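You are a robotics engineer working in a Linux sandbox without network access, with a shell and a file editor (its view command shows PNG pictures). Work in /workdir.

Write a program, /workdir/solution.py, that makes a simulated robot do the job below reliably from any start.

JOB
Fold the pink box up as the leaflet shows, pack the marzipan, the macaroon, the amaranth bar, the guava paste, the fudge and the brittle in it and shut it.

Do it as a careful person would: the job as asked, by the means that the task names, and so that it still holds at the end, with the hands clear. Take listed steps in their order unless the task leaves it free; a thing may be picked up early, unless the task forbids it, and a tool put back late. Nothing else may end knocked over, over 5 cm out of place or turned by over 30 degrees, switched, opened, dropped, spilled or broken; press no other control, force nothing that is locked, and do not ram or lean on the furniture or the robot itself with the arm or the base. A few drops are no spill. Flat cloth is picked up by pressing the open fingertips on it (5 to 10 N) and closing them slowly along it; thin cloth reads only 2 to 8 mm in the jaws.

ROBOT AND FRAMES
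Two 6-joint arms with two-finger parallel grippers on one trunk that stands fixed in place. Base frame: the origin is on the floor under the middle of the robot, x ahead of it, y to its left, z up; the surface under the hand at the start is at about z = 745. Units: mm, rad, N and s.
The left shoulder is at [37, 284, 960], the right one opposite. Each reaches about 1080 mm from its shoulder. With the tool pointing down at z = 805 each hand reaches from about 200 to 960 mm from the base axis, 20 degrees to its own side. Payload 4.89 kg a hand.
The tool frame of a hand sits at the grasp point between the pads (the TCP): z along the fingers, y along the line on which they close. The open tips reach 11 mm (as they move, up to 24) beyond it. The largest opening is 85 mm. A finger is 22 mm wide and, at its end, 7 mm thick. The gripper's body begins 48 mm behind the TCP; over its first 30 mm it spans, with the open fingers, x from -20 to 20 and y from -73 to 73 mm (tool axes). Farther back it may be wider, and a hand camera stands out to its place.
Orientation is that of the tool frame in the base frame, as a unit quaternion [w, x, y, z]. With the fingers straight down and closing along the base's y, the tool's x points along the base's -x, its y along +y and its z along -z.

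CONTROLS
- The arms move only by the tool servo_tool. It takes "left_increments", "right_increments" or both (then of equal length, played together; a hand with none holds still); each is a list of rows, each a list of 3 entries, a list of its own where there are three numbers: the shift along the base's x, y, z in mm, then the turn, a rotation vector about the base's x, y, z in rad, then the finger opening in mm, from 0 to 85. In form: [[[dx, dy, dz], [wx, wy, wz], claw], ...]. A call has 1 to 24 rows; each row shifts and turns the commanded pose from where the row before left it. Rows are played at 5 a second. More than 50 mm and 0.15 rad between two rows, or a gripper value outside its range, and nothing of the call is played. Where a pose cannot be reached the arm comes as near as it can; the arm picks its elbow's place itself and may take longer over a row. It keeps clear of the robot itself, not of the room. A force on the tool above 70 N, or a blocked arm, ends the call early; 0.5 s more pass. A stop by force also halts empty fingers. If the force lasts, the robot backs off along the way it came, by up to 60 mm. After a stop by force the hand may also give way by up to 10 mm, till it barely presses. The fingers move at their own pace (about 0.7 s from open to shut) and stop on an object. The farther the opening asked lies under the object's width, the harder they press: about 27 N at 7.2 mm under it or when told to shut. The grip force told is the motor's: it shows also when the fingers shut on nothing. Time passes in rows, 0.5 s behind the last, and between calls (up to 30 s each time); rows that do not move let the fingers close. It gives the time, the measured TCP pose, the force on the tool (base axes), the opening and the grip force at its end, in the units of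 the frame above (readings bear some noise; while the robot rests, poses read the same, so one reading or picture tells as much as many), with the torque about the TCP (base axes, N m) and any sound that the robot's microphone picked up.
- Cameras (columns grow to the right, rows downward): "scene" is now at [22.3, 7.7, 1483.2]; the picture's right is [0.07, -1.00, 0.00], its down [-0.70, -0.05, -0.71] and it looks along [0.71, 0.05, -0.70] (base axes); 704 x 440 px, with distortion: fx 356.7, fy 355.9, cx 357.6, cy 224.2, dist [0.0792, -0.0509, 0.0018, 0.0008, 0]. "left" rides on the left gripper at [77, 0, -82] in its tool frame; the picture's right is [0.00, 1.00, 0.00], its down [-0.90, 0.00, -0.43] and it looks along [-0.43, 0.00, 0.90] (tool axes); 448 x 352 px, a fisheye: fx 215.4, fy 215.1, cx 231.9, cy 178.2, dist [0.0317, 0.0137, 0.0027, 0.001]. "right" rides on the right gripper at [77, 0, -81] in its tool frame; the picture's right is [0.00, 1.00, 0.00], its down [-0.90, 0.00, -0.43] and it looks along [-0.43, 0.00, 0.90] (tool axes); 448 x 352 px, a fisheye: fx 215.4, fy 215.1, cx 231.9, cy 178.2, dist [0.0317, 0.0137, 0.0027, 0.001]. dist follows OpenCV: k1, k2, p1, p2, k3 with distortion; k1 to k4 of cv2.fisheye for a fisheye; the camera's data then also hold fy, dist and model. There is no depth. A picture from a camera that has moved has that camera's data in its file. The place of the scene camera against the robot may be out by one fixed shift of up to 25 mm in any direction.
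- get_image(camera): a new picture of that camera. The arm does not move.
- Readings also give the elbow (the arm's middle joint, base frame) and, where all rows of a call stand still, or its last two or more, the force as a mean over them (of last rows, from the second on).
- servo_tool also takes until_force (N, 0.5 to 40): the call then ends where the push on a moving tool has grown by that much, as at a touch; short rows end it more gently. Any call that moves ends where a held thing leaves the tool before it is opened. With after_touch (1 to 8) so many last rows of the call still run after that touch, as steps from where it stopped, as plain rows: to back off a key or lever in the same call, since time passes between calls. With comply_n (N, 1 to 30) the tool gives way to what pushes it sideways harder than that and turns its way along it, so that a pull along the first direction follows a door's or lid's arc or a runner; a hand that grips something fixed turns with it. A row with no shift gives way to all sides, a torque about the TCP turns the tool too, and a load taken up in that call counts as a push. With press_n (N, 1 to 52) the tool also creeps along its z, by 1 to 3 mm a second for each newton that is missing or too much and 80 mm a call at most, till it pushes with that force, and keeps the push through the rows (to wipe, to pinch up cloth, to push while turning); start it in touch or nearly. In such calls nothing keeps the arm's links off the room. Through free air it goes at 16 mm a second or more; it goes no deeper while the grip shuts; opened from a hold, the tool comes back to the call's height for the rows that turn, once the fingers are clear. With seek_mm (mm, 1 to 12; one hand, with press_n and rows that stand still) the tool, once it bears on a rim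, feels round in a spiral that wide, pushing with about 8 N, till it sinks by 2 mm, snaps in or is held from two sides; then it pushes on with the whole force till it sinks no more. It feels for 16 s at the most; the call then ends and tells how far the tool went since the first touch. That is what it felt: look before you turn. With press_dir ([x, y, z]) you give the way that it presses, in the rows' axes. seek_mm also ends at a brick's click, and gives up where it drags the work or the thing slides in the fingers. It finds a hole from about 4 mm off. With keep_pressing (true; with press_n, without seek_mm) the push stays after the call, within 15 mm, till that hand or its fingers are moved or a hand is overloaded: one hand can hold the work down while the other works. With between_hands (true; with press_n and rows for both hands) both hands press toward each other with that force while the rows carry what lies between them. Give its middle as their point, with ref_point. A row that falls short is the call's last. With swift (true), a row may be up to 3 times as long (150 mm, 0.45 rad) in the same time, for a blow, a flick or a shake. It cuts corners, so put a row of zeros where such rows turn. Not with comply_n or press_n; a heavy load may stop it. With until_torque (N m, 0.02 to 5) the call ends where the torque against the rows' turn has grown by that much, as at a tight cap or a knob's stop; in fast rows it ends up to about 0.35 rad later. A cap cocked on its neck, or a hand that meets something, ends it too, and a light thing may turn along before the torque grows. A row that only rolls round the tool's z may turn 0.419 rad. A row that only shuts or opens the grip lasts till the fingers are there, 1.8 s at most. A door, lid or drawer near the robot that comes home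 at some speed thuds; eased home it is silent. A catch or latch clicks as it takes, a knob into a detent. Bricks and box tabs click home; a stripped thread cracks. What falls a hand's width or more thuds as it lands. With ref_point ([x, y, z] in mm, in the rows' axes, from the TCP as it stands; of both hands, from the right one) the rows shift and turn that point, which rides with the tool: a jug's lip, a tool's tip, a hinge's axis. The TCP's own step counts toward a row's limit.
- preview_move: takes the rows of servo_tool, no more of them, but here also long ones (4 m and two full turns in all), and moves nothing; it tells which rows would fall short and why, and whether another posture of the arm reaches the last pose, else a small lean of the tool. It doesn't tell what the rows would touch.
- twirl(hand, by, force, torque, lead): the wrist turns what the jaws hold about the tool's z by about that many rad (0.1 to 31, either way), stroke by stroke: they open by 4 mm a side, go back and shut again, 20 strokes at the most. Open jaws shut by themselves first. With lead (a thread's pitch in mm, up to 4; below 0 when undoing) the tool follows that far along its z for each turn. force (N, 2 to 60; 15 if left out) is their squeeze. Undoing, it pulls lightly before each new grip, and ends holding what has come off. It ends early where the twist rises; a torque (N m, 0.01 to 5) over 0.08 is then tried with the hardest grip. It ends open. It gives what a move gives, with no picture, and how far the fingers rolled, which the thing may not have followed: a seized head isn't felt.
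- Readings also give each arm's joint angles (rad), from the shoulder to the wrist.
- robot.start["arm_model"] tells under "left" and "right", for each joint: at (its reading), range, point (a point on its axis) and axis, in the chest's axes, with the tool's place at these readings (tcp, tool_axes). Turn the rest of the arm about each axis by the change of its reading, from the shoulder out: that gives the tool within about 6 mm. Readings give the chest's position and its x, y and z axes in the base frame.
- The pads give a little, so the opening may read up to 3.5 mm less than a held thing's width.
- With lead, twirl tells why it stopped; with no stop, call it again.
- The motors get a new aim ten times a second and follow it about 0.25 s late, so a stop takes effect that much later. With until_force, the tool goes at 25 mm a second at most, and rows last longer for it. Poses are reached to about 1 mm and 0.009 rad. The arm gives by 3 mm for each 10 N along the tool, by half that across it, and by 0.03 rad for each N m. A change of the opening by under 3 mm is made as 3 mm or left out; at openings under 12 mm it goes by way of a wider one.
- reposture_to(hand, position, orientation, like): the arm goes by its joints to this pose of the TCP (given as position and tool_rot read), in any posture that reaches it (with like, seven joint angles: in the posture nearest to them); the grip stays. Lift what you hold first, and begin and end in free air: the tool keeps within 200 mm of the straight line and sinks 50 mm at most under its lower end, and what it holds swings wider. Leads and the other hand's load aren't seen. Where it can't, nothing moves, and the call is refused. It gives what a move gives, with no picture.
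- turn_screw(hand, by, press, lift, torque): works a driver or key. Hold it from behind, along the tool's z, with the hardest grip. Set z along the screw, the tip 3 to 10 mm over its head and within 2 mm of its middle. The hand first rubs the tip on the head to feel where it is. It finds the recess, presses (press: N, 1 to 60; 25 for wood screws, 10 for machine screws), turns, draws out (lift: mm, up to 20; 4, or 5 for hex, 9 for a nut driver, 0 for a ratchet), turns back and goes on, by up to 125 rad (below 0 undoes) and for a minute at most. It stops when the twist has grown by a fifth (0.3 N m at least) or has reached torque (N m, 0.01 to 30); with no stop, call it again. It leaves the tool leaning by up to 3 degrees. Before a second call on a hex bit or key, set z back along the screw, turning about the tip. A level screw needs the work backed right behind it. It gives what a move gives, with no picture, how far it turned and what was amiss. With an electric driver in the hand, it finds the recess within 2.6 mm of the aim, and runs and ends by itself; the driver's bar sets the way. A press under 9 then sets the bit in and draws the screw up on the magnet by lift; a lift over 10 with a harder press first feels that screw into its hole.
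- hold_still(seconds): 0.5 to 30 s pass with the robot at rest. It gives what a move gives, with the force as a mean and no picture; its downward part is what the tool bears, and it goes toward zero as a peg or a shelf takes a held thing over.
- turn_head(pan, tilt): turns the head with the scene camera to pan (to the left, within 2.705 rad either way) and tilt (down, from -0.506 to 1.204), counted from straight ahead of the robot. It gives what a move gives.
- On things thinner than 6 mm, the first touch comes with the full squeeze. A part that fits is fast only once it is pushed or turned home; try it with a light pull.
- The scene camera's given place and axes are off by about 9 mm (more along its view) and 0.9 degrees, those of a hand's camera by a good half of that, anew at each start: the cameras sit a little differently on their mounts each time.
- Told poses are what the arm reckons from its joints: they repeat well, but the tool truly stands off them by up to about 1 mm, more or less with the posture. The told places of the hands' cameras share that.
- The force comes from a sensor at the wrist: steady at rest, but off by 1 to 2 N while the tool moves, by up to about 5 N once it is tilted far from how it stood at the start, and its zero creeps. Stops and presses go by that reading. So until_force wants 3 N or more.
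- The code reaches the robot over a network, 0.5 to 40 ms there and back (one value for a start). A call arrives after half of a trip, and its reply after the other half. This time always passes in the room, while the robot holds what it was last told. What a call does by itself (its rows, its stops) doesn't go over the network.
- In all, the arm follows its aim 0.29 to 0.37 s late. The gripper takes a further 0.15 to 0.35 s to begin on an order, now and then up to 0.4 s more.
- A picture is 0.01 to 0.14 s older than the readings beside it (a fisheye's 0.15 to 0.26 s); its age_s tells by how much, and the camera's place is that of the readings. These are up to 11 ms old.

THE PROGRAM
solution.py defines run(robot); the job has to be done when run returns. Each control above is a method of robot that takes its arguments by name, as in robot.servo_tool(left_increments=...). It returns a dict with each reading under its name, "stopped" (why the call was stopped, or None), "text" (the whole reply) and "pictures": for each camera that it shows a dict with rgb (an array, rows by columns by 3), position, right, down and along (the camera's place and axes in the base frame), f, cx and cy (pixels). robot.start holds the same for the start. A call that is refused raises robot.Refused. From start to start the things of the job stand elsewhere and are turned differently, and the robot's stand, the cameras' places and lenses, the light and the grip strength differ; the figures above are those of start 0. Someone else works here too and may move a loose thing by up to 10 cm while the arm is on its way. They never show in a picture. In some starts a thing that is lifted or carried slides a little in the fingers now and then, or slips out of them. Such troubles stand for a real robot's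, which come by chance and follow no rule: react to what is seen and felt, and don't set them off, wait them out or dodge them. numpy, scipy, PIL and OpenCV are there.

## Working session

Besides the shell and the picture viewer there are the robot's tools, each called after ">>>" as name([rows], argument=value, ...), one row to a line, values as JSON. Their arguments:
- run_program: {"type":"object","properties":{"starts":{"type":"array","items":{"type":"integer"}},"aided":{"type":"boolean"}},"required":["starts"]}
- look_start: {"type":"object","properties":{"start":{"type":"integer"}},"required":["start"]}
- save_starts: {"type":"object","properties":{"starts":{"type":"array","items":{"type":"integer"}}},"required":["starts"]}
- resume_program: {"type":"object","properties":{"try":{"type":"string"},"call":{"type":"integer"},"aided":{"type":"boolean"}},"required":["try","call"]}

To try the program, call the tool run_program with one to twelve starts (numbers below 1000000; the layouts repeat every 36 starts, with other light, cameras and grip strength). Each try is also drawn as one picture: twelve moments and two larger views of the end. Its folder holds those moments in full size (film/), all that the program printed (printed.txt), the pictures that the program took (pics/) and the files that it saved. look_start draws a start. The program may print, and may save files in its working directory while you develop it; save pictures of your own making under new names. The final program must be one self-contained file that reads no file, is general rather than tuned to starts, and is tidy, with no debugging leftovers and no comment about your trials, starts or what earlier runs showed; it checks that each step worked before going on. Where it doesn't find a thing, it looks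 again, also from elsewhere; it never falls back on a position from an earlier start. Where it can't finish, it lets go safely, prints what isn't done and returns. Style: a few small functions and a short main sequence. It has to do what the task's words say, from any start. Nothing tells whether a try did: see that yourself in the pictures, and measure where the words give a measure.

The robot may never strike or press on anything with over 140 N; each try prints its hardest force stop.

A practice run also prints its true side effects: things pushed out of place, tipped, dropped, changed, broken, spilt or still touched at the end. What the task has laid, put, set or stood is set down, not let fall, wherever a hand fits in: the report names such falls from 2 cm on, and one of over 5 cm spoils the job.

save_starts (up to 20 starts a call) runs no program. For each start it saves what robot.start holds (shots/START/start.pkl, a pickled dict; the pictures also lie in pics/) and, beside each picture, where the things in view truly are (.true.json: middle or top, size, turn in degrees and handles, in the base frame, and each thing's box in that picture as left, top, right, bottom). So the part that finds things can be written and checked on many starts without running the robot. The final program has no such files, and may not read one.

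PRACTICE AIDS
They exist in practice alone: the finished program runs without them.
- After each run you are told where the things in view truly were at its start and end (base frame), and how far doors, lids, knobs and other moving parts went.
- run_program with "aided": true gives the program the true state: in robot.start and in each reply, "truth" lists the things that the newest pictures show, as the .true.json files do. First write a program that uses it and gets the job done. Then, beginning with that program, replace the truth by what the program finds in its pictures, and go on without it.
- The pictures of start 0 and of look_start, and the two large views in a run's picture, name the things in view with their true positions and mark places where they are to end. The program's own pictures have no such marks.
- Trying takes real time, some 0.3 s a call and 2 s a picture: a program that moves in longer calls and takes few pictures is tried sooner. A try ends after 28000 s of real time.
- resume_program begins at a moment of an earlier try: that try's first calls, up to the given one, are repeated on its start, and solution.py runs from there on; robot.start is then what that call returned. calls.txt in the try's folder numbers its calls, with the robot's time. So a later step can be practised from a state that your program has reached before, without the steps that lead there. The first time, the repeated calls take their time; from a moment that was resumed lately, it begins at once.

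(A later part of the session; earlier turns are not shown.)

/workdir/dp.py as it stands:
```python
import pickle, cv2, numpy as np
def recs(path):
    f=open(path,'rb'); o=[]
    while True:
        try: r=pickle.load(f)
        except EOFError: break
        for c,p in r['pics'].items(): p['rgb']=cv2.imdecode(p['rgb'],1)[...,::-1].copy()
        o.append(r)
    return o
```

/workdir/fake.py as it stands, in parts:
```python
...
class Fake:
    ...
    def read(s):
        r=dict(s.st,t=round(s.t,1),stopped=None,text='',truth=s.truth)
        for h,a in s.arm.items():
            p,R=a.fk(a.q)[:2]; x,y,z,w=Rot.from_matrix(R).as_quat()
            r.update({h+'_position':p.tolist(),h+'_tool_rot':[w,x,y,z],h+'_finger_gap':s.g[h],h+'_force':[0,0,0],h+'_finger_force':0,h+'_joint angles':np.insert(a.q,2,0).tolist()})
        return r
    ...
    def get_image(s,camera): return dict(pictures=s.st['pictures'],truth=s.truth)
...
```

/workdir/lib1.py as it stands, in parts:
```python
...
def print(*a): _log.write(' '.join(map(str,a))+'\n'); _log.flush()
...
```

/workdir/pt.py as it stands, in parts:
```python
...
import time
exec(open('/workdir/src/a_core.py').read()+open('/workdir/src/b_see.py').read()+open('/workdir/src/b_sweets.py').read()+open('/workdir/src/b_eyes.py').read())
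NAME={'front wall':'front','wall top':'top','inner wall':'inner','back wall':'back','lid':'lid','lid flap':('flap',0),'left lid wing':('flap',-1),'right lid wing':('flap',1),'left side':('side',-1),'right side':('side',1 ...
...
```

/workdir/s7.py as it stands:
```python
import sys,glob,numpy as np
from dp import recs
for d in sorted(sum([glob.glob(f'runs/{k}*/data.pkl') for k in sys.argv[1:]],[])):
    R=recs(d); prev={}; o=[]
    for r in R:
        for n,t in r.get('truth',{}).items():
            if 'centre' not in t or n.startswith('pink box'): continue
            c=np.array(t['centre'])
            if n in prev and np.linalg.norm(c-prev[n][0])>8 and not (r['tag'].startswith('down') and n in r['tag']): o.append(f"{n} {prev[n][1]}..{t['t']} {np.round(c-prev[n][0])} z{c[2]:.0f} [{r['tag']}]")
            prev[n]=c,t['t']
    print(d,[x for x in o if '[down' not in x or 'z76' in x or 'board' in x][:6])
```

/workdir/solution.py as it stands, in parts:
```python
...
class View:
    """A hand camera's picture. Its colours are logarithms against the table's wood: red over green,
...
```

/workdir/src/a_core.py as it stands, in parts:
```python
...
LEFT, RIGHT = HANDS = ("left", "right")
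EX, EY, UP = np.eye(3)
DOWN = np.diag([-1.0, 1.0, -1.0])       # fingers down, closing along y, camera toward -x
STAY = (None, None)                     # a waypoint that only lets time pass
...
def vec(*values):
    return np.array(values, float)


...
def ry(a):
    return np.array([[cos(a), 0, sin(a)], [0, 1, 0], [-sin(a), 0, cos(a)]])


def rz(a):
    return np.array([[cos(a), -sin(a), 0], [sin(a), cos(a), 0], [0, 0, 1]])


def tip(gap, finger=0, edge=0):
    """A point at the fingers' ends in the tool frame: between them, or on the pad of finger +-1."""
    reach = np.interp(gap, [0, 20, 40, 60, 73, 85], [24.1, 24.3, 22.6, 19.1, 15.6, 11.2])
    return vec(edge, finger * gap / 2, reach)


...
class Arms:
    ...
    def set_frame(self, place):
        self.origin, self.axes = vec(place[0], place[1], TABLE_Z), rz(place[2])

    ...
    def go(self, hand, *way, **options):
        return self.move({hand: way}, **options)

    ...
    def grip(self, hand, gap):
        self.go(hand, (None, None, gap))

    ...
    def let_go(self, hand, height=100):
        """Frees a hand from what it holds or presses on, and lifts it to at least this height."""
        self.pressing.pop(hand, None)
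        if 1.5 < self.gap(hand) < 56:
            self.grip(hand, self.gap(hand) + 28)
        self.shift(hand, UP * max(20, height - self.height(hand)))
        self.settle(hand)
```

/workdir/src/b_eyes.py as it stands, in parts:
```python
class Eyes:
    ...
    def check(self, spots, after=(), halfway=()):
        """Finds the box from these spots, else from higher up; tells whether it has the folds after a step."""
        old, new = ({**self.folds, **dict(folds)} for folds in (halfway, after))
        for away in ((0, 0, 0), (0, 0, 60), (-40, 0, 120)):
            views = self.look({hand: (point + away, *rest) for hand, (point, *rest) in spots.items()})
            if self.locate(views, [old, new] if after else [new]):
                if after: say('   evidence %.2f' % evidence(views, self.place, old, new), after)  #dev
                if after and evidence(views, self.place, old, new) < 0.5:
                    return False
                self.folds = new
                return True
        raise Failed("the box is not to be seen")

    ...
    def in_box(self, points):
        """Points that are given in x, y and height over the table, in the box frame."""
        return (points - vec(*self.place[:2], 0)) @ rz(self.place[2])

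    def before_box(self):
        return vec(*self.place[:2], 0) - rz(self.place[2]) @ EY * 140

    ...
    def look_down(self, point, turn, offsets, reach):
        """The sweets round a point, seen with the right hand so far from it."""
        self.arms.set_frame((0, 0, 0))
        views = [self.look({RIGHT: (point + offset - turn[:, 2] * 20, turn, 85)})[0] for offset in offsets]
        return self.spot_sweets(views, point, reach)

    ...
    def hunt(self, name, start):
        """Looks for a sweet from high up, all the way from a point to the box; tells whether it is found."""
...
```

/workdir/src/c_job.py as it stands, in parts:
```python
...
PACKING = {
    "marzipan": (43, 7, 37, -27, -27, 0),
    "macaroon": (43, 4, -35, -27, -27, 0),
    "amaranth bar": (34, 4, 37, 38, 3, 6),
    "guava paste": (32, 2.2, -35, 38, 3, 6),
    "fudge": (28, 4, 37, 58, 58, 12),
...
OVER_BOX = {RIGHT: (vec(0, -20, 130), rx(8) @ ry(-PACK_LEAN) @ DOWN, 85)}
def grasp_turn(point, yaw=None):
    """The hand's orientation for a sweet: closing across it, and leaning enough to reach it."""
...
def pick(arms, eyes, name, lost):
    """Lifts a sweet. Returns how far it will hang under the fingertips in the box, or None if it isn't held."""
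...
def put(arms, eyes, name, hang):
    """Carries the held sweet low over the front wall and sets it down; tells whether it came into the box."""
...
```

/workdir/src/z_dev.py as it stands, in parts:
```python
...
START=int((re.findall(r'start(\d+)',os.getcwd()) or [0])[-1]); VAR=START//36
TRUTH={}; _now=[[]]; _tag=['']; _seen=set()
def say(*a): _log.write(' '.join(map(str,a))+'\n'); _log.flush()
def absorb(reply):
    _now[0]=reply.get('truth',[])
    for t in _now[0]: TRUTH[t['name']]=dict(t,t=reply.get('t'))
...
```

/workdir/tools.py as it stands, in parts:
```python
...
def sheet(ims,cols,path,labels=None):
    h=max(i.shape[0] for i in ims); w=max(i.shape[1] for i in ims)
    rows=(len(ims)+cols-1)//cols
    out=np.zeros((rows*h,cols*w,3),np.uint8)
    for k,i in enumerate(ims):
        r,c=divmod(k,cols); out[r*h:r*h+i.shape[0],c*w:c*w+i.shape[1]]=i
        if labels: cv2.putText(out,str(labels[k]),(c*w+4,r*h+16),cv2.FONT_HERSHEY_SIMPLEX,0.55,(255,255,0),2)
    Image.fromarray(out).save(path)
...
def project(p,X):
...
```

```bash
cd /workdir && cat > s13.py <<'E'
import sys, numpy as np, cv2
from dp import recs
from tools import sheet, up
import solution as S
ims=[];lab=[]
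name=sys.argv[1]
for run in sys.argv[2:]:
    R=recs(f'runs/{run}/data.pkl'); n=0
    for r in R:
        t=r['truth'].get(name)
        if not t or 'right' not in r['pics'] or t['centre'][2]>762.5 or name in r['state']['packed']: continue
        p=r['pics']['right']; v=S.View(p,r['state']['mounts']['right'],[],600)
        u=v.project(np.array([t['centre']],float))[0]
        if not(30<u[0]<418 and 30<u[1]<322): continue
        c=cv2.getRectSubPix(np.ascontiguousarray(p['rgb']),(112,88),tuple(map(float,u)))
        ims.append(cv2.resize(c,None,fx=3,fy=3,interpolation=cv2.INTER_CUBIC)); lab.append(f"{run[9:]} {r['t']}"); n+=1
        if n>=8: break
sheet(ims,4,'/tmp/a.png',lab)
E
python s13.py "amaranth bar" 034_start40 034_start58 034_start50; rm -f log.txt data.pkl; grep -n "STOPPED\|LOST\|DROP" runs/034_start50/log.txt | tail -32 | cut -c1-110 | head -20
```

```text
96:   DROP marzipan kind 2 [  13. -233.] -> [  14. -232.    8.] tilt 0 yaw 5
97:   LOST marzipan
107:   LOST marzipan
112:   STOPPED stopped in row 2 (right hand): the held thing left the tool; the commanded pose is now the
113:   LOST marzipan
118:   STOPPED stopped in row 5 (right hand): the force on the tool changed by as much as was asked; the 
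125:   DROP macaroon kind 3 [ -15. -136.] -> [ -11. -133.   10.] tilt 0 yaw -38
126:   LOST macaroon
132:   LOST macaroon
136:   STOPPED stopped in row 2 (right hand): the held thing left the tool; the commanded pose is now the
137:   LOST macaroon
146:   DROP amaranth bar kind 4 [ -29. -237.] -> [   1. -205.    9.] tilt 0 yaw -2
147:   LOST amaranth bar
157:   STOPPED stopped in row 2 (right hand): the force on the tool changed by as much as was asked; the 
159:   STOPPED stopped in row 6 (right hand): the force on the tool changed by as much as was asked; the 
166:   DROP guava paste kind 5 [-35. -95.] -> [-34. -62.  12.] tilt 180 yaw 3
174:   DROP fudge kind 0 [  18. -149.] -> [  22. -139.    9.] tilt 0 yaw 31
175:   LOST fudge
182:   LOST fudge
191:   DROP brittle kind 1 [ -14. -172.] -> [  10. -148.    8.] tilt 0 yaw -48
```

View /tmp/a.png

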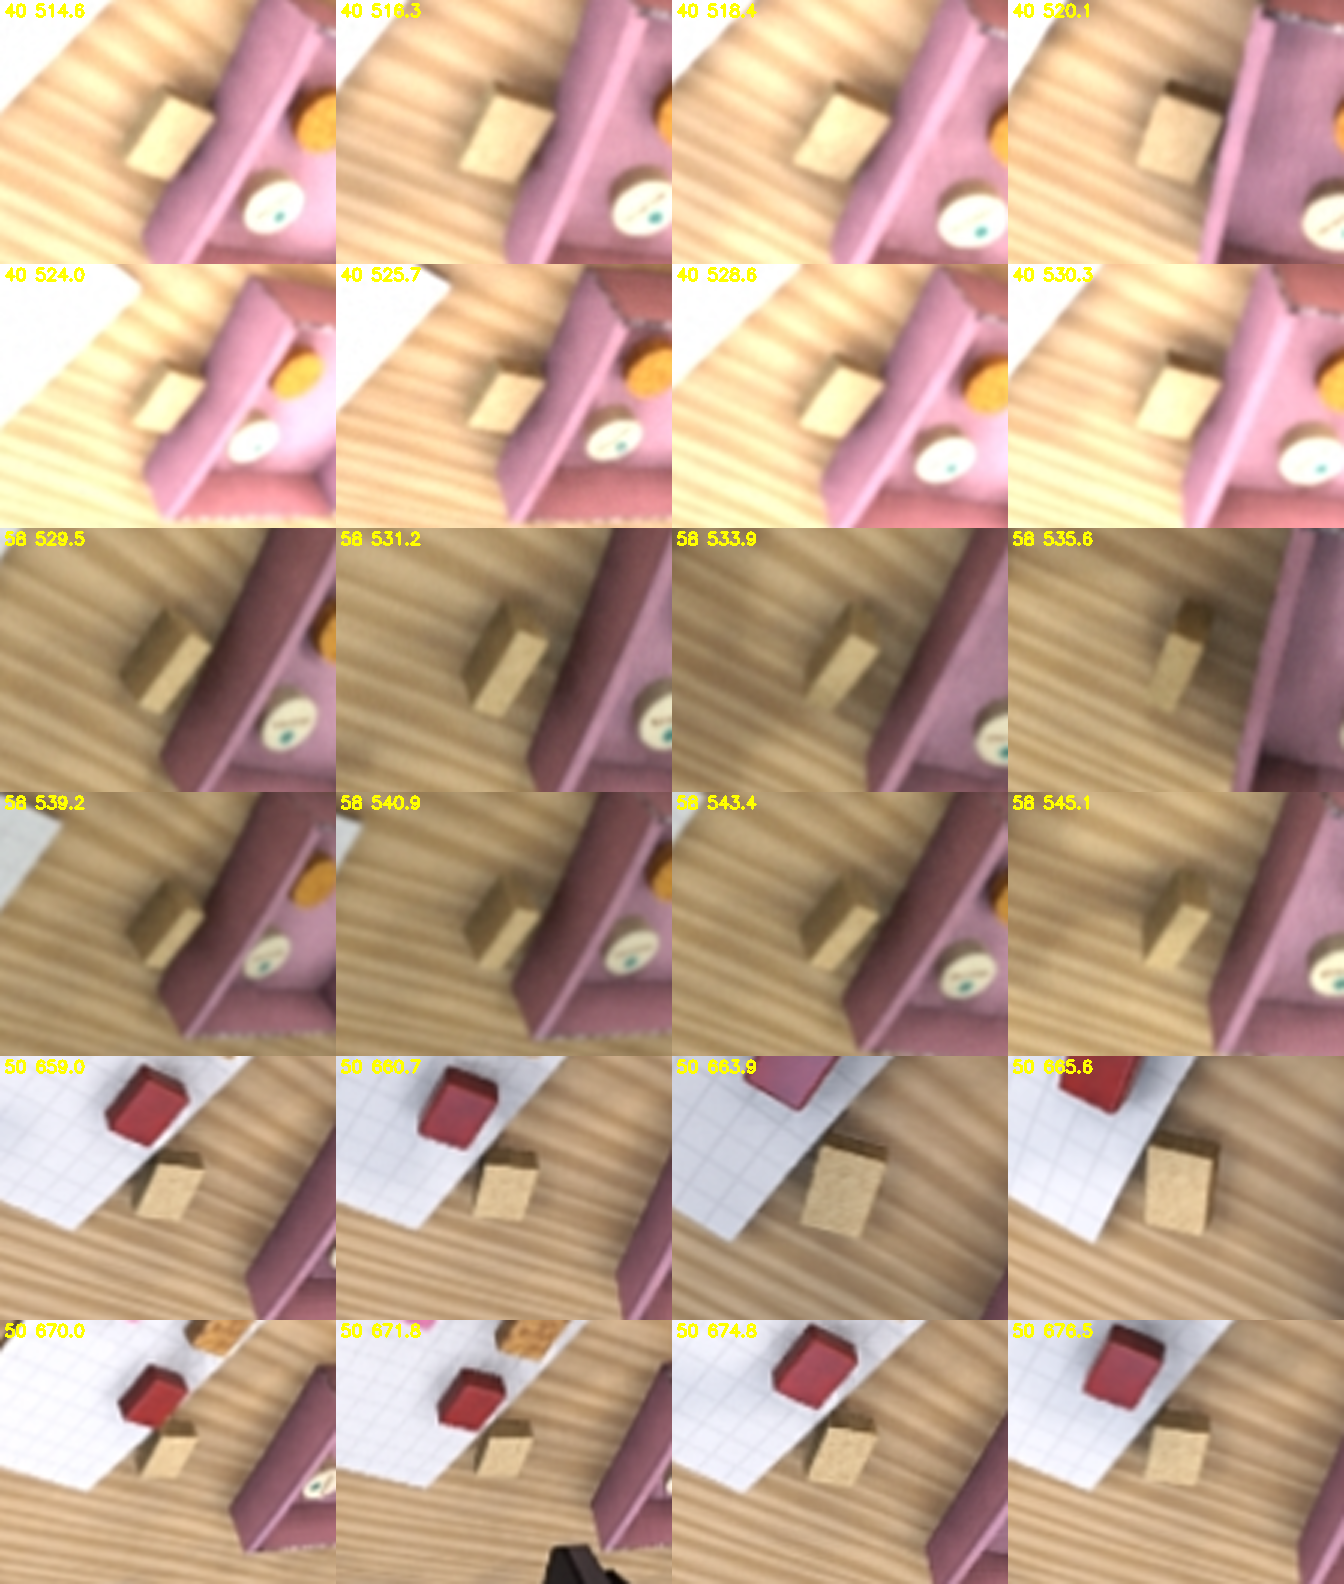

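```bash
cd /workdir && python s7.py 034; grep -n "" runs/034_start50/calls.txt | sed -n 1,3p | cut -c1-200; python - <<'E'
import glob,re
for f in sorted(glob.glob('/workdir/runs/0[23]*/log.txt')):
    L=[l for l in open(f).read().split('\n') if 'joints allow' not in l]
    for i,l in enumerate(L):
        if 'held thing' in l and L[i-1].startswith('   grip') and 'row 1 ' not in l: print(f[14:27],L[i-1],l[10:32],L[i+1][:60])
E
```

```text
runs/034_start40/data.pkl ['marzipan None..None [39. 51. -4.] z758 [squeezed]']
runs/034_start50/data.pkl ['marzipan None..None [  6. 135.  -9.] z753 [squeezed]', 'marzipan None..None [15.  7.  0.] z753 [squeezed]', 'amaranth bar None..None [-1.  9.  0.] z763 [squeezed]', 'guava paste None..None [-2.  9.  0.] z763 [squeezed]', 'sweets board None..None [-2. 10.  0.] z749 [squeezed]']
runs/034_start58/data.pkl ['marzipan None..None [14. 69. -9.] z753 [squeezed]', 'macaroon None..None [-6.  9.  0.] z764 [down marzipan]', 'guava paste None..None [-7.  6.  0.] z763 [down marzipan]', 'amaranth bar None..None [-81. 156.  -1.] z762 [down marzipan]']
1:1 2.3 s servo_tool
2:2 2.4 s get_image
3:3 2.4 s get_image
024_start5/lo    grip guava paste 25.0 19.8  stopped in row 3 (rig [400.3] down guava paste |r [-35 4 12] F[0 1 2] g28 box 694 
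027_start42/l    grip guava paste 29.7 2.4  stopped in row 2 (rig    STOPPED stopped in row 5 (right hand): the force on the t
027_start44/l    grip guava paste 29.2 2.5  stopped in row 2 (rig    LOST guava paste
032_start52/l    grip fudge 28.0 18.3  stopped in row 2 (rig    LOST fudge
032_start54/l    grip guava paste 27.9 1.4  stopped in row 8 (rig    LOST guava paste
034_start50/l    grip 39.3 8.8  stopped in row 2 (rig    LOST marzipan
034_start50/l    grip 42.9 17.1  stopped in row 2 (rig    LOST macaroon
```

```bash
cd /workdir && python - <<'E'
def sub(f,a,b,n=1):
    s=open(f).read(); assert s.count(a)==n,(f,a,s.count(a)); open(f,'w').write(s.replace(a,b))
A,J,Y,S='src/a_core.py','src/c_job.py','src/b_eyes.py','src/b_sweets.py'
sub(Y,'''        old, new = ({**self.folds, **dict(folds)} for folds in (halfway, after))
''','''        old, new = ({**self.folds, **dict(folds)} for folds in (halfway, after))
        self.arms.set_frame(self.place)
''')
E
cat > src/x_wood.py <<'E'


def pack(arms,eyes):
    eyes.check(OVER_BOX); rng=np.random.default_rng(START)
    def true(name,lost=None):
        t=TRUTH[name]; h={'marzipan':17,'macaroon':20,'amaranth bar':18,'guava paste':19,'fudge':19,'brittle':17}[name]
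        arms.set_frame((0,0,0)); eyes.sweets[name]=vec(*t['centre'][:2],9 if t['centre'][2]-h/2>751 else 0),(None if name[:2]=='ma' else t['yaw']),1
        return eyes.sweets[name][:2]
    eyes.sweet=true
    order=list(PACKING); order=order[2:3]+order[5:]+[order[k] for k in rng.permutation([0,1,3,4])]
    for name in order:
        eyes.look_down(true(name)[0],grasp_turn(true(name)[0]),(UP*170,),20); home=eyes.in_box(true(name)[0]); width,_,x,*_=PACKING[name]
        for k in range({'amaranth bar':4,'brittle':3}.get(name,1)+1):
            for _ in range(3):
                hang=pick(arms,eyes,name,False)
                if hang is not None: break
                arms.let_go(RIGHT,130); p=true(name)[0]; eyes.look_down(p,grasp_turn(p),(UP*170,),20)
            else: say('   GAVE UP',name); break
            if k=={'amaranth bar':4,'brittle':3}.get(name,1):
                put(arms,eyes,name,hang); eyes.packed.add(name); eyes.check(OVER_BOX); break
            arms.set_frame(eyes.place); f=rng.uniform(0.5,1.2); at=home[:2]*(1-f)+f*vec(x,-165); at[1]=min(at[1],-132); at[0]+=rng.uniform(-40,40)
            t=rz(rng.uniform(-40,40) if at[1]<-145 else rng.uniform(-10,10))@ry(-24)@DOWN
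            arms.go(RIGHT,(vec(*at,46+hang),t,None,tip(width)),(vec(*at,24+hang),t,None,tip(width)) if at[1]<-165 else STAY,STAY); arms.grip(RIGHT,width+8); arms.let_go(RIGHT,130)
            _tag[0]='wood '+name; r=arms.robot.get_image(camera='right'); absorb(r); p=true(name)[0]
            del eyes.sweets[name]; eyes.close_up=lambda n: False; eyes.hunt(name,eyes.before_box()+rz(eyes.place[2])@vec(*(home[:2]-(0,-140)),0))
            p,yaw=true(name); del eyes.sweets[name]; _tag[0]='close '+name
            eyes.look_down(p+vec(*rng.uniform(-5,5,2),0),grasp_turn(p,yaw),(UP*170,UP*105),130); _tag[0]=''
            say('   DROP',name,eyes.in_box(p).round(),'tilt',TRUTH[name]['tilt'])
            if TRUTH[name]['tilt'] not in (0,180) and TRUTH[name]['tilt']>45: say('   ON EDGE')
STEPS={k:(pack if k.startswith('packing') else v) for k,v in STEPS.items()}
E
./mk src/x_wood.py && python -c "import solution" && rm -f log.txt data.pkl
```

```text
(no output)
```

>>> run_program(starts=[59,60,61,62,63,76], aided=true)

```text
start 59: the program ran to its end; ended at 1016 s after 645 calls; force stops 0; side effects: none; picture: runs/035_start59/film.png
truly, at the start (base frame, mm): pink box middle [792.0, 276.0, 746.0], turned 33.0 degrees; marzipan middle [840.0, -96.0, 762.0], turned -167.0 degrees; pink box inside top [791.0, 278.0, 748.0], turned 33.0 degrees; macaroon middle [829.0, -25.0, 764.0], turned -174.0 degrees; amaranth bar middle [763.0, -108.0, 763.0], turned -165.0 degrees; guava paste middle [752.0, -37.0, 763.0], turned -167.0 degrees; fudge middle [686.0, -120.0, 763.0], turned -174.0 degrees; brittle middle [675.0, -49.0, 762.0], turned -165.0 degrees; sweets board middle [757.0, -73.0, 749.0], turned 99.0 degrees; pink box left back ear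 middle [629.0, 316.0, 746.0], turned to 0.0 degrees (shut 90.0, open 0.0); pink box left side middle [694.0, 213.0, 746.0], turned to 0.0 degrees (shut 90.0, open 0.0); pink box back wall middle [727.0, 379.0, 746.0], turned to -0.0 degrees (shut 90.0, open 0.0); pink box left lid wing middle [572.0, 422.0, 746.0], turned to 0.0 degrees (shut 90.0, open 0.0); pink box left front ear middle [760.0, 110.0, 746.0], turned to -0.0 degrees (shut 90.0, open 0.0); pink box lid middle [664.0, 477.0, 746.0], turned to -0.0 degrees (shut 90.0, open 0.0); pink box front wall middle [858.0, 174.0, 746.0], turned to -0.0 degrees (shut 90.0, open 0.0)
truly, at the end (base frame, mm): pink box middle [710.0, 173.0, 746.0], turned 18.0 degrees; macaroon middle [750.0, 20.0, 755.0], turned -145.0 degrees; pink box wall top middle [739.0, 84.0, 796.0], turned to 93.2 degrees (shut 90.0, open 0.0); sweets board middle [746.0, -76.0, 749.0], turned 90.0 degrees; pink box front wall middle [740.0, 81.0, 772.0], turned to 89.4 degrees (shut 90.0, open 0.0); pink box lid flap middle [736.0, 92.0, 780.0], turned to 88.1 degrees (shut 90.0, open 0.0); pink box inner wall middle [737.0, 87.0, 772.0], turned to 86.0 degrees (shut 90.0, open 0.0); pink box lid middle [708.0, 180.0, 798.0], turned to 91.4 degrees (shut 90.0, open 0.0); pink box left lid wing middle [628.0, 150.0, 779.0], turned to 95.4 degrees (shut 90.0, open 0.0); pink box left side middle [623.0, 145.0, 772.0], turned to 90.8 degrees (shut 90.0, open 0.0); pink box right side middle [797.0, 201.0, 772.0], turned to 89.6 degrees (shut 90.0, open 0.0); pink box back wall middle [680.0, 266.0, 772.0], turned to 87.4 degrees (shut 90.0, open 0.0); teal t-shirt middle [976.0, -312.0, 781.0], its own corners (two of the hem, then the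 upper outer ends) [[981.0, -391.0, 750.0], [972.0, -319.0, 750.0], [1074.0, -263.0, 750.0], [899.0, -367.0, 750.0]], the middle of its top edge [999.0, -228.0, 754.0], 21% lying open; washing tray middle [985.0, -315.0, 775.0], turned 0.0 degrees
truly, parts that move: pink box left back ear turns from 90 (shut) to 0 (open) degrees: 0 at the start, -5.7 to 161.4 on the way, 87.3 at the end; pink box left side turns from 90 (shut) to 0 (open) degrees: 0 at the start, -0.1 to 137.4 on the way, 90.8 at the end; pink box back wall turns from 90 (shut) to 0 (open) degrees: -0 at the start, -0.2 to 87.4 on the way, 87.4 at the end; pink box left lid wing turns from 90 (shut) to 0 (open) degrees: 0 at the start, 0 to 167.1 on the way, 95.4 at the end; pink box left front ear turns from 90 (shut) to 0 (open) degrees: -0 at the start, -5.7 to 160.6 on the way, 89.6 at the end; pink box lid turns from 90 (shut) to 0 (open) degrees: -0 at the start, -0.8 to 91.6 on the way, 91.4 at the end; pink box front wall turns from 90 (shut) to 0 (open) degrees: -0 at the start, -0 to 91.4 on the way, 89.4 at the end; pink box wall top turns from 90 (shut) to 0 (open) degrees: -0 at the start, -0.2 to 96.7 on the way, 93.2 at the end
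The box is folded, packed and shut.

start 60: the program ran to its end; ended at 999 s after 623 calls; force stops 0; side effects: none; picture: runs/035_start60/film.png
truly, at the start (base frame, mm): pink box middle [783.0, 212.0, 746.0], turned -10.0 degrees; marzipan middle [947.0, -134.0, 762.0], turned -164.0 degrees; pink box inside top [784.0, 214.0, 748.0], turned -10.0 degrees; macaroon middle [931.0, -64.0, 764.0], turned -171.0 degrees; amaranth bar middle [871.0, -151.0, 763.0], turned -162.0 degrees; guava paste middle [855.0, -81.0, 763.0], turned -164.0 degrees; fudge middle [795.0, -168.0, 763.0], turned -171.0 degrees; brittle middle [779.0, -98.0, 762.0], turned -162.0 degrees; pink box left side middle [668.0, 232.0, 746.0], turned to 0.0 degrees (shut 90.0, open 0.0); pink box left front ear middle [647.0, 112.0, 746.0], turned to -0.0 degrees (shut 90.0, open 0.0); pink box left back ear middle [690.0, 352.0, 746.0], turned to 0.0 degrees (shut 90.0, open 0.0); pink box front wall middle [762.0, 92.0, 746.0], turned to -0.0 degrees (shut 90.0, open 0.0); pink box wall top middle [757.0, 64.0, 746.0], turned to -0.0 degrees (shut 90.0, open 0.0); pink box back wall middle [804.0, 332.0, 746.0], turned to -0.0 degrees (shut 90.0, open 0.0); pink box inner wall middle [752.0, 37.0, 746.0], turned to 0.0 degrees (shut 90.0, open 0.0); pink box right side middle [898.0, 192.0, 746.0], turned to 0.0 degrees (shut 90.0, open 0.0)
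truly, at the end (base frame, mm): pink box middle [709.0, 175.0, 746.0], turned 18.0 degrees; pink box wall top middle [738.0, 86.0, 796.0], turned to 93.1 degrees (shut 90.0, open 0.0); pink box front wall middle [739.0, 83.0, 772.0], turned to 89.4 degrees (shut 90.0, open 0.0); pink box lid flap middle [735.0, 94.0, 778.0], turned to 87.8 degrees (shut 90.0, open 0.0); pink box inner wall middle [737.0, 90.0, 772.0], turned to 86.1 degrees (shut 90.0, open 0.0); sweets board middle [863.0, -113.0, 749.0], turned 102.0 degrees; pink box lid middle [707.0, 182.0, 798.0], turned to 91.8 degrees (shut 90.0, open 0.0); pink box left lid wing middle [626.0, 153.0, 778.0], turned to 92.6 degrees (shut 90.0, open 0.0); pink box left side middle [622.0, 147.0, 772.0], turned to 89.5 degrees (shut 90.0, open 0.0); pink box right side middle [797.0, 203.0, 772.0], turned to 89.5 degrees (shut 90.0, open 0.0); pink box back wall middle [680.0, 268.0, 772.0], turned to 87.4 degrees (shut 90.0, open 0.0); teal t-shirt middle [976.0, -362.0, 781.0], its own corners (two of the hem, then the upper outer ends) [[981.0, -441.0, 750.0], [972.0, -369.0, 750.0], [1074.0, -313.0, 750.0], [899.0, -417.0, 750.0]], the middle of its top edge [999.0, -278.0, 754.0], 21% lying open; washing tray middle [985.0, -365.0, 775.0], turned 0.0 degrees
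truly, parts that move: pink box left side turns from 90 (shut) to 0 (open) degrees: 0 at the start, 0 to 137.2 on the way, 89.5 at the end; pink box left front ear turns from 90 (shut) to 0 (open) degrees: -0 at the start, -5.5 to 157.3 on the way, 89.6 at the end; pink box left back ear turns from 90 (shut) to 0 (open) degrees: 0 at the start, -5.4 to 159.4 on the way, 84.9 at the end; pink box front wall turns from 90 (shut) to 0 (open) degrees: -0 at the start, -0 to 91.4 on the way, 89.4 at the end; pink box wall top turns from 90 (shut) to 0 (open) degrees: -0 at the start, -0.1 to 97.6 on the way, 93.1 at the end; pink box back wall turns from 90 (shut) to 0 (open) degrees: -0 at the start, -0.1 to 87.4 on the way, 87.4 at the end; pink box inner wall turns from 90 (shut) to 0 (open) degrees: 0 at the start, 0 to 108.9 on the way, 86.1 at the end; pink box right side turns from 90 (shut) to 0 (open) degrees: 0 at the start, 0 to 137.4 on the way, 89.5 at the end
The box is folded, packed and shut.

start 61: the program ran to its end; ended at 994 s after 641 calls; force stops 0; side effects: none; picture: runs/035_start61/film.png
truly, at the start (base frame, mm): pink box middle [814.0, 228.0, 746.0], turned 24.0 degrees; marzipan middle [766.0, -121.0, 762.0], turned 14.0 degrees; pink box inside top [814.0, 230.0, 748.0], turned 24.0 degrees; macaroon middle [779.0, -192.0, 764.0], turned 7.0 degrees; amaranth bar middle [843.0, -108.0, 763.0], turned 16.0 degrees; guava paste middle [855.0, -178.0, 763.0], turned 14.0 degrees; fudge middle [919.0, -94.0, 763.0], turned 7.0 degrees; brittle middle [932.0, -165.0, 762.0], turned 16.0 degrees; pink box left side middle [707.0, 182.0, 746.0], turned to 0.0 degrees (shut 90.0, open 0.0); pink box left back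 ear middle [659.0, 293.0, 746.0], turned to 0.0 degrees (shut 90.0, open 0.0); pink box left front ear middle [756.0, 70.0, 746.0], turned to -0.0 degrees (shut 90.0, open 0.0); pink box left lid wing middle [620.0, 407.0, 746.0], turned to 0.0 degrees (shut 90.0, open 0.0); pink box back wall middle [766.0, 340.0, 746.0], turned to -0.0 degrees (shut 90.0, open 0.0); sweets board middle [849.0, -143.0, 749.0], turned -80.0 degrees; pink box lid middle [719.0, 447.0, 746.0], turned to 0.0 degrees (shut 90.0, open 0.0); pink box front wall middle [863.0, 117.0, 746.0], turned to -0.0 degrees (shut 90.0, open 0.0)
truly, at the end (base frame, mm): pink box middle [707.0, 177.0, 746.0], turned 17.0 degrees; pink box wall top middle [734.0, 87.0, 796.0], turned to 94.2 degrees (shut 90.0, open 0.0); pink box front wall middle [735.0, 84.0, 772.0], turned to 89.5 degrees (shut 90.0, open 0.0); pink box lid flap middle [732.0, 95.0, 779.0], turned to 87.8 degrees (shut 90.0, open 0.0); pink box inner wall middle [733.0, 91.0, 771.0], turned to 85.0 degrees (shut 90.0, open 0.0); sweets board middle [846.0, -138.0, 749.0], turned -82.0 degrees; pink box lid middle [705.0, 184.0, 798.0], turned to 91.7 degrees (shut 90.0, open 0.0); pink box left lid wing middle [624.0, 156.0, 778.0], turned to 93.5 degrees (shut 90.0, open 0.0); pink box left side middle [620.0, 151.0, 772.0], turned to 89.7 degrees (shut 90.0, open 0.0); pink box right side middle [795.0, 203.0, 772.0], turned to 89.7 degrees (shut 90.0, open 0.0); pink box back wall middle [680.0, 271.0, 772.0], turned to 87.4 degrees (shut 90.0, open 0.0); teal t-shirt middle [976.0, -362.0, 781.0], its own corners (two of the hem, then the upper outer ends) [[981.0, -441.0, 750.0], [972.0, -369.0, 750.0], [1074.0, -313.0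, 750.0], [899.0, -417.0, 750.0]], the middle of its top edge [999.0, -278.0, 754.0], 21% lying open
truly, parts that move: pink box left side turns from 90 (shut) to 0 (open) degrees: 0 at the start, 0 to 139 on the way, 89.7 at the end; pink box left back ear turns from 90 (shut) to 0 (open) degrees: 0 at the start, -9.1 to 162 on the way, 87.2 at the end; pink box left front ear turns from 90 (shut) to 0 (open) degrees: -0 at the start, -9.1 to 160.4 on the way, 89.6 at the end; pink box left lid wing turns from 90 (shut) to 0 (open) degrees: 0 at the start, 0 to 163.7 on the way, 93.5 at the end; pink box back wall turns from 90 (shut) to 0 (open) degrees: -0 at the start, -0.8 to 87.4 on the way, 87.4 at the end; pink box lid turns from 90 (shut) to 0 (open) degrees: 0 at the start, -0.8 to 91.7 on the way, 91.7 at the end; pink box front wall turns from 90 (shut) to 0 (open) degrees: -0 at the start, -0.2 to 91.5 on the way, 89.5 at the end; pink box right side turns from 90 (shut) to 0 (open) degrees: 0 at the start, 0 to 137.3 on the way, 89.7 at the end
The box is folded, packed and shut.

start 62: the program ran to its end; ended at 933 s after 602 calls; force stops 0; side effects: none; picture: runs/035_start62/film.png
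truly, at the start (base frame, mm): pink box middle [856.0, 157.0, 746.0], turned 24.0 degrees; marzipan middle [767.0, -123.0, 762.0], turned 4.0 degrees; pink box inside top [856.0, 159.0, 748.0], turned 24.0 degrees; macaroon middle [767.0, -195.0, 764.0], turned -3.0 degrees; amaranth bar middle [845.0, -122.0, 763.0], turned 6.0 degrees; guava paste middle [845.0, -194.0, 763.0], turned 4.0 degrees; fudge middle [923.0, -122.0, 763.0], turned -3.0 degrees; brittle middle [923.0, -194.0, 762.0], turned 6.0 degrees; pink box left lid wing middle [662.0, 336.0, 746.0], turned to 0.0 degrees (shut 90.0, open 0.0); pink box left back ear middle [701.0, 222.0, 746.0], turned to 0.0 degrees (shut 90.0, open 0.0); sweets board middle [845.0, -158.0, 749.0], turned -90.0 degrees; pink box lid middle [761.0, 376.0, 746.0], turned to 0.0 degrees (shut 90.0, open 0.0); pink box left side middle [749.0, 110.0, 746.0], turned to 0.0 degrees (shut 90.0, open 0.0); pink box back wall middle [808.0, 269.0, 746.0], turned to -0.0 degrees (shut 90.0, open 0.0); teal t-shirt middle [1026.0, -412.0, 781.0], its own corners (two of the hem, then the upper outer ends) [[1031.0, -491.0, 750.0], [1022.0, -419.0, 750.0], [1124.0, -363.0, 750.0], [949.0, -467.0, 750.0]], the middle of its top edge [1049.0, -328.0, 754.0], 21% lying open; pink box lid flap middle [716.0, 478.0, 746.0], turned to 0.0 degrees (shut 90.0, open 0.0)
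truly, at the end (base frame, mm): pink box middle [752.0, 176.0, 746.0], turned 22.0 degrees; pink box wall top middle [788.0, 89.0, 796.0], turned to 94.7 degrees (shut 90.0, open 0.0); pink box front wall middle [789.0, 86.0, 772.0], turned to 89.5 degrees (shut 90.0, open 0.0); pink box lid flap middle [785.0, 97.0, 779.0], turned to 87.8 degrees (shut 90.0, open 0.0); pink box inner wall middle [786.0, 93.0, 771.0], turned to 84.4 degrees (shut 90.0, open 0.0); sweets board middle [845.0, -158.0, 749.0], turned -90.0 degrees; pink box lid middle [750.0, 182.0, 798.0], turned to 91.7 degrees (shut 90.0, open 0.0); pink box left lid wing middle [672.0, 147.0, 778.0], turned to 93.7 degrees (shut 90.0, open 0.0); pink box left side middle [667.0, 141.0, 772.0], turned to 89.8 degrees (shut 90.0, open 0.0); pink box right side middle [837.0, 210.0, 772.0], turned to 89.8 degrees (shut 90.0, open 0.0); pink box back wall middle [715.0, 266.0, 772.0], turned to 87.4 degrees (shut 90.0, open 0.0); box leaflet middle [1186.0, 78.0, 878.0], turned -97.0 degrees
truly, parts that move: pink box left lid wing turns from 90 (shut) to 0 (open) degrees: 0 at the start, 0 to 167.1 on the way, 93.7 at the end; pink box left back ear turns from 90 (shut) to 0 (open) degrees: 0 at the start, -3.9 to 160.3 on the way, 85.8 at the end; pink box lid turns from 90 (shut) to 0 (open) degrees: 0 at the start, -0.7 to 91.7 on the way, 91.7 at the end; pink box left side turns from 90 (shut) to 0 (open) degrees: 0 at the start, -0.4 to 136.4 on the way, 89.8 at the end; pink box back wall turns from 90 (shut) to 0 (open) degrees: -0 at the start, -0.5 to 87.4 on the way, 87.4 at the end; pink box lid flap turns from 90 (shut) to 0 (open) degrees: 0 at the start, 0 to 142.8 on the way, 87.8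 at the end; pink box left front ear turns from 90 (shut) to 0 (open) degrees: -0 at the start, -3.9 to 158.5 on the way, 89.6 at the end; pink box right back ear turns from 90 (shut) to 0 (open) degrees: 0 at the start, -6.1 to 164.6 on the way, 86.3 at the end
The box is folded, packed and shut.

start 63: the program ran to its end; ended at 953 s after 597 calls; force stops 0; side effects: fudge was let fall 5 cm into its place; picture: runs/035_start63/film.png
truly, at the start (base frame, mm): pink box middle [810.0, 300.0, 746.0], turned 21.0 degrees; marzipan middle [875.0, -138.0, 762.0], turned 172.0 degrees; pink box inside top [810.0, 302.0, 748.0], turned 21.0 degrees; macaroon middle [890.0, -68.0, 764.0], turned 165.0 degrees; amaranth bar middle [799.0, -122.0, 763.0], turned 174.0 degrees; guava paste middle [814.0, -52.0, 763.0], turned 172.0 degrees; fudge middle [723.0, -106.0, 763.0], turned 165.0 degrees; brittle middle [738.0, -35.0, 762.0], turned 174.0 degrees; pink box left back ear middle [658.0, 370.0, 746.0], turned to 0.0 degrees (shut 90.0, open 0.0); pink box left side middle [702.0, 258.0, 746.0], turned to 0.0 degrees (shut 90.0, open 0.0); pink box left lid wing middle [623.0, 486.0, 746.0], turned to 0.0 degrees (shut 90.0, open 0.0); pink box back wall middle [766.0, 414.0, 746.0], turned to -0.0 degrees (shut 90.0, open 0.0); sweets board middle [807.0, -87.0, 749.0], turned 78.0 degrees; pink box lid middle [723.0, 522.0, 746.0], turned to -0.0 degrees (shut 90.0, open 0.0); pink box left front ear middle [747.0, 144.0, 746.0], turned to -0.0 degrees (shut 90.0, open 0.0); pink box lid flap middle [682.0, 626.0, 746.0], turned to 0.0 degrees (shut 90.0, open 0.0)
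truly, at the end (base frame, mm): pink box middle [751.0, 175.0, 746.0], turned 22.0 degrees; fudge middle [871.0, 59.0, 754.0], turned -139.0 degrees; pink box wall top middle [785.0, 89.0, 796.0], turned to 92.4 degrees (shut 90.0, open 0.0); sweets board middle [801.0, -87.0, 749.0], turned 80.0 degrees; pink box front wall middle [787.0, 86.0, 772.0], turned to 89.4 degrees (shut 90.0, open 0.0); pink box lid flap middle [782.0, 96.0, 779.0], turned to 87.8 degrees (shut 90.0, open 0.0); pink box inner wall middle [784.0, 92.0, 772.0], turned to 86.8 degrees (shut 90.0, open 0.0); pink box lid middle [748.0, 182.0, 798.0], turned to 91.7 degrees (shut 90.0, open 0.0); pink box left lid wing middle [669.0, 147.0, 778.0], turned to 92.7 degrees (shut 90.0, open 0.0); pink box left side middle [665.0, 141.0, 772.0], turned to 89.5 degrees (shut 90.0, open 0.0); pink box right side middle [836.0, 210.0, 772.0], turned to 89.5 degrees (shut 90.0, open 0.0); pink box back wall middle [714.0, 266.0, 772.0], turned to 87.4 degrees (shut 90.0, open 0.0); teal t-shirt middle [1026.0, -312.0, 781.0], its own corners (two of the hem, then the upper outer ends) [[1031.0, -391.0, 750.0], [1022.0, -319.0, 750.0], [1124.0, -263.0, 750.0], [949.0, -367.0, 750.0]], the middle of its top edge [1049.0, -228.0, 754.0], 21% lying open; washing tray middle [1035.0, -315.0, 775.0], turned 0.0 degrees; box leaflet middle [1175.0, 184.0, 878.0], turned -81.0 degrees
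truly, parts that move: pink box left back ear turns from 90 (shut) to 0 (open) degrees: 0 at the start, -7.2 to 158.9 on the way, 86 at the end; pink box left side turns from 90 (shut) to 0 (open) degrees: 0 at the start, -0.1 to 138.1 on the way, 89.5 at the end; pink box left lid wing turns from 90 (shut) to 0 (open) degrees: 0 at the start, 0 to 162.7 on the way, 92.7 at the end; pink box back wall turns from 90 (shut) to 0 (open) degrees: -0 at the start, -0.9 to 87.4 on the way, 87.4 at the end; pink box lid turns from 90 (shut) to 0 (open) degrees: -0 at the start, -0.9 to 91.7 on the way, 91.7 at the end; pink box left front ear turns from 90 (shut) to 0 (open) degrees: -0 at the start, -7.3 to 159.7 on the way, 89.6 at the end; pink box lid flap turns from 90 (shut) to 0 (open) degrees: 0 at the start, 0 to 143.3 on the way, 87.8 at the end; pink box front wall turns from 90 (shut) to 0 (open) degrees: -0 at the start, -0.2 to 91.4 on the way, 89.4 at the end
The box is folded, packed and shut.

start 76: the program ran to its end; ended at 975 s after 626 calls; force stops 0; side effects: none; picture: runs/035_start76/film.png
truly, at the start (base frame, mm): pink box middle [794.0, 209.0, 746.0], turned -13.0 degrees; marzipan middle [719.0, -69.0, 762.0], turned -6.0 degrees; pink box inside top [795.0, 211.0, 748.0], turned -13.0 degrees; macaroon middle [707.0, -140.0, 764.0], turned -13.0 degrees; amaranth bar middle [796.0, -82.0, 763.0], turned -4.0 degrees; guava paste middle [783.0, -153.0, 763.0], turned -6.0 degrees; fudge middle [873.0, -96.0, 763.0], turned -13.0 degrees; brittle middle [860.0, -167.0, 762.0], turned -4.0 degrees; pink box left side middle [681.0, 235.0, 746.0], turned to 0.0 degrees (shut 90.0, open 0.0); pink box left front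 ear middle [653.0, 116.0, 746.0], turned to -0.0 degrees (shut 90.0, open 0.0); pink box left back ear middle [708.0, 353.0, 746.0], turned to 0.0 degrees (shut 90.0, open 0.0); pink box front wall middle [767.0, 91.0, 746.0], turned to -0.0 degrees (shut 90.0, open 0.0); pink box back wall middle [821.0, 328.0, 746.0], turned to -0.0 degrees (shut 90.0, open 0.0); pink box wall top middle [761.0, 63.0, 746.0], turned to -0.0 degrees (shut 90.0, open 0.0); pink box inner wall middle [755.0, 36.0, 746.0], turned to 0.0 degrees (shut 90.0, open 0.0); pink box left lid wing middle [744.0, 469.0, 746.0], turned to 0.0 degrees (shut 90.0, open 0.0)
truly, at the end (base frame, mm): pink box middle [708.0, 173.0, 746.0], turned 16.0 degrees; macaroon middle [758.0, 18.0, 755.0], turned 23.0 degrees; pink box wall top middle [734.0, 83.0, 796.0], turned to 94.6 degrees (shut 90.0, open 0.0); pink box lid flap middle [732.0, 91.0, 781.0], turned to 88.4 degrees (shut 90.0, open 0.0); pink box front wall middle [735.0, 80.0, 772.0], turned to 89.5 degrees (shut 90.0, open 0.0); pink box inner wall middle [733.0, 87.0, 771.0], turned to 84.5 degrees (shut 90.0, open 0.0); sweets board middle [783.0, -85.0, 749.0], turned -101.0 degrees; pink box lid middle [706.0, 180.0, 799.0], turned to 90.9 degrees (shut 90.0, open 0.0); pink box left lid wing middle [625.0, 152.0, 780.0], turned to 94.1 degrees (shut 90.0, open 0.0); pink box left side middle [620.0, 147.0, 772.0], turned to 89.8 degrees (shut 90.0, open 0.0); pink box right side middle [796.0, 198.0, 772.0], turned to 89.7 degrees (shut 90.0, open 0.0); pink box back wall middle [681.0, 267.0, 772.0], turned to 87.4 degrees (shut 90.0, open 0.0); teal t-shirt middle [976.0, -362.0, 781.0], its own corners (two of the hem,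 then the upper outer ends) [[981.0, -441.0, 750.0], [972.0, -369.0, 750.0], [1074.0, -313.0, 750.0], [899.0, -417.0, 750.0]], the middle of its top edge [999.0, -278.0, 754.0], 21% lying open; washing tray middle [985.0, -365.0, 775.0], turned 0.0 degrees
truly, parts that move: pink box left side turns from 90 (shut) to 0 (open) degrees: 0 at the start, 0 to 138 on the way, 89.8 at the end; pink box left front ear turns from 90 (shut) to 0 (open) degrees: -0 at the start, -7.1 to 158.2 on the way, 89.6 at the end; pink box left back ear turns from 90 (shut) to 0 (open) degrees: 0 at the start, -7.1 to 160 on the way, 86.4 at the end; pink box front wall turns from 90 (shut) to 0 (open) degrees: -0 at the start, -0 to 91.4 on the way, 89.5 at the end; pink box back wall turns from 90 (shut) to 0 (open) degrees: -0 at the start, -0.2 to 87.4 on the way, 87.4 at the end; pink box wall top turns from 90 (shut) to 0 (open) degrees: -0 at the start, -0.1 to 97 on the way, 94.6 at the end; pink box inner wall turns from 90 (shut) to 0 (open) degrees: 0 at the start, 0 to 109 on the way, 84.5 at the end; pink box left lid wing turns from 90 (shut) to 0 (open) degrees: 0 at the start, 0 to 164.9 on the way, 94.1 at the end
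The box is folded, packed and shut.
```

```bash
cd /workdir && for s in 59 60 61 62 63 76; do echo == $s; grep "DROP\|PULL\|GAVE\|EDGE\|grip [0-9]\|touched\|reach" runs/035_start$s/log.txt | grep -v "side grip" | sed 's/   //; s/ bar//; s/ paste//; s/DROP/\nD/; s/grip /g/; s/tilt 0//' | tr '\n' ' ' | sed 's/  */ /g' | cut -c1-1300; echo; done
```

```text
== 59
g34.1 18.9 D amaranth [ -1. -215. 9.] g33.5 17.7 D amaranth [ 18. -143. 0.] PULL amaranth 18 -143 7 g49.9 18.7 g34.1 18.8 D amaranth [ 20. -211. 9.] tilt 27 g34.1 18.8 D amaranth [ 19. -213. 9.] tilt 28 g34.1 18.4 g31.9 18.0 D brittle [ -3. -162. 0.] g31.9 18.2 D brittle [ -3. -173. 0.] tilt 10 g27.9 0.0 g27.3 0.0 g25.1 0.1 PULL brittle 37 -148 29 g49.9 18.5 g31.9 18.3 D brittle [ -84. -190. 9.] g31.9 18.5 touched 1.7022400772043689 g29.1 2.0 D guava [ -28. -158. 0.] PULL guava -28 -158 -4 g38.4 2.9 g30.1 1.5 touched 10.941248349527019 g27.9 18.1 D fudge [ -53. -205. 9.] g27.9 18.6 g39.7 10.8 D marzipan [ 32. -159. 0.] PULL marzipan 32 -159 None g39.7 10.3 g39.1 12.7 touched 19.82409911865774 g42.8 17.3 D macaroon [ -38. -170. 0.] g39.7 1.2 g40.0 1.6 g40.0 1.5 GAVE UP macaroon NOTE ["right hand out of reach, approached as far as the arm can: row 13 (row 13: the arm would meet the robot's body; short by 44.0 mm and 0.035 rad)"] NOTE ["left hand out of reach, approached as far as the arm can: row 9 (row 9: the arm would meet the robot's body; short by 35.0 mm and 0.035 rad)", 'stops so far: 1'] 

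== 60
g33.9 19.9 D amaranth [ 85. -247. 9.] tilt 35 g38.4 20.3 D amaranth [ -11. -123. 0.] tilt 180 PULL amaranth -11 -123 0 g50.1 19.6 g33.9 20.8 D amaranth [ 62. -185. 0.] tilt 180 g33.9 19.5 D amaranth [ 42. -224. 0.] tilt 167 ON EDGE g36.4 20.3 touched 3.1893885014543084 g31.9 19.8 D brittle [ -21. -220. 0.] tilt 12 g33.9 20.0 D brittle [ -34. -135. 0.] PULL brittle -34 -135 -21 g50.1 19.8 g31.9 20.0 D brittle [ -54. -203. 0.] g31.9 19.6 g40.3 7.3 D marzipan [ 14. -195. 0.] g40.0 7.3 touched 16.343869586958377 g28.0 20.6 D fudge [ 51. -167. 0.] g28.0 20.3 g30.0 0.1 g29.7 2.0 D guava [ -55. -175. 0.] g30.5 1.5 touched 11.401458151440625 g42.8 6.0 D macaroon [ -36. -159. 0.] PULL macaroon -36 -159 None g42.8 20.1 g42.3 5.4 touched 17.33250045678882 

== 61
g33.9 18.3 D amaranth [ 55. -168. 0.] g33.9 17.7 D amaranth [ 8. -142. 0.] PULL amaranth 8 -142 0 g50.1 18.0 g33.9 18.1 D amaranth [ 51. -169. 0.] g33.9 18.8 D amaranth [ -4. -152. 0.] PULL amaranth -4 -152 -39 g50.1 18.2 g33.9 18.2 g32.1 17.7 D brittle [ -37. -142. 0.] PULL brittle -37 -142 -8 g50.1 18.3 g32.1 17.8 D brittle [ -73. -168. 0.] g32.1 17.5 D brittle [ -6. -239. 0.] g33.3 18.0 touched 5.81637601596346 g39.6 8.1 D marzipan [ 15. -223. 0.] g39.6 8.5 touched 19.749523264433847 g30.0 5.7 g30.9 0.7 g29.1 1.0 g28.5 2.3 D guava [ -11. -231. 0.] g30.3 1.0 g29.1 1.0 g28.5 2.4 touched 10.25216221626663 g42.9 18.1 D macaroon [ -13. -180. 0.] g42.9 18.0 touched 18.287283681311024 g27.9 18.7 D fudge [ 83. -226. 0.] g27.9 18.7 

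== 62
g34.0 16.6 D amaranth [ 22. -159. 0.] PULL amaranth 22 -159 12 g49.9 16.3 g34.0 16.7 D amaranth [ 77. -134. 0.] PULL amaranth 77 -134 0.0 g49.9 16.5 g34.0 16.4 D amaranth [ -4. -218. 0.] g34.0 16.5 D amaranth [ 48. -197. 0.] g34.0 16.0 g32.0 16.7 D brittle [ -71. -179. 0.] g32.0 16.1 D brittle [ -49. -211. 0.] g32.0 16.3 D brittle [ -48. -168. 0.] g32.0 17.2 g39.6 12.2 D marzipan [ -6. -174. 0.] g39.6 11.9 touched 17.73177086845284 g28.1 20.9 D fudge [ 45. -167. 0.] g28.1 20.7 g42.8 20.4 D macaroon [ -28. -217. 0.] g42.8 16.6 g29.2 2.4 D guava [ -34. -226. 0.] g30.4 1.7 touched 10.954600195589524 

== 63
g34.0 19.3 D amaranth [ 21. -181. 0.] g34.0 19.7 D amaranth [ 4. -204. 9.] tilt 38 g34.0 19.9 D amaranth [ 16. -178. 0.] g34.0 20.0 D amaranth [ 18. -196. 0.] tilt 17 g37.5 20.6 touched 3.512930224090118 g32.0 19.5 D brittle [ -55. -175. 9.] g32.0 20.1 D brittle [ -47. -171. 9.] g32.0 19.7 D brittle [ -30. -164. 9.] tilt 13 g33.5 20.6 touched 1.4481859620732571 g28.0 19.8 D fudge [ 63. -154. 0.] PULL fudge 63 -154 19 NOTE ['right hand out of reach, approached as far as the arm can: row 11 (row 11: joint 3 at its end (1 is at the shoulder); short by 2.0 mm and 0.07 rad)'] NOTE ['right hand out of reach, approached as far as the arm can: row 1 (row 1: joint 3 at its end (1 is at the shoulder); short by 17.0 mm and 0.087 rad)'] NOTE ['right hand out of reach, approached as far as the arm can: row 2 (row 2: joint 3 at its end (1 is at the shoulder); short by 28.0 mm and 0.0 rad)'] PULL fudge 63 -154 19 NOTE ['right hand out of reach, approached as far as the arm can: row 11 (row 11: joint 3 at its end (1 is at the shoulder); short by 2.0 mm and 0.07 rad)'] NOTE ['right hand out of reach, approached as far as the arm can: row 1 (row 1: joint 3 at its end (1 is at the shoulder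); short by 17.0 mm and 0.087 rad)'] NOTE ['right hand out of reach, approached as far as the arm can: row 2 (r

== 76
g34.1 20.2 D amaranth [ 52. -168. 0.] g34.1 20.2 D amaranth [ 17. -146. 0.] PULL amaranth 17 -146 -14 g49.9 19.6 g34.1 19.9 D amaranth [ 15. -195. 0.] g34.1 19.6 D amaranth [ 58. -198. 0.] g34.1 19.7 g31.9 20.0 D brittle [ 13. -200. 0.] g32.4 20.1 D brittle [ 17. -192. 0.] tilt 18 g35.3 20.7 D brittle [ -8. -227. 9.] g31.9 19.7 g28.1 20.8 D fudge [ 22. -172. 0.] g28.1 20.1 g29.5 1.8 D guava [ -13. -183. 0.] g30.7 2.1 touched 18.388211477347387 g42.7 5.4 D macaroon [ -14. -170. 0.] g40.8 2.6 g40.1 2.9 g40.3 2.2 GAVE UP macaroon g39.6 9.7 D marzipan [ 39. -163. 9.] tilt 32 g40.3 10.9 touched 15.033714799702253 
```

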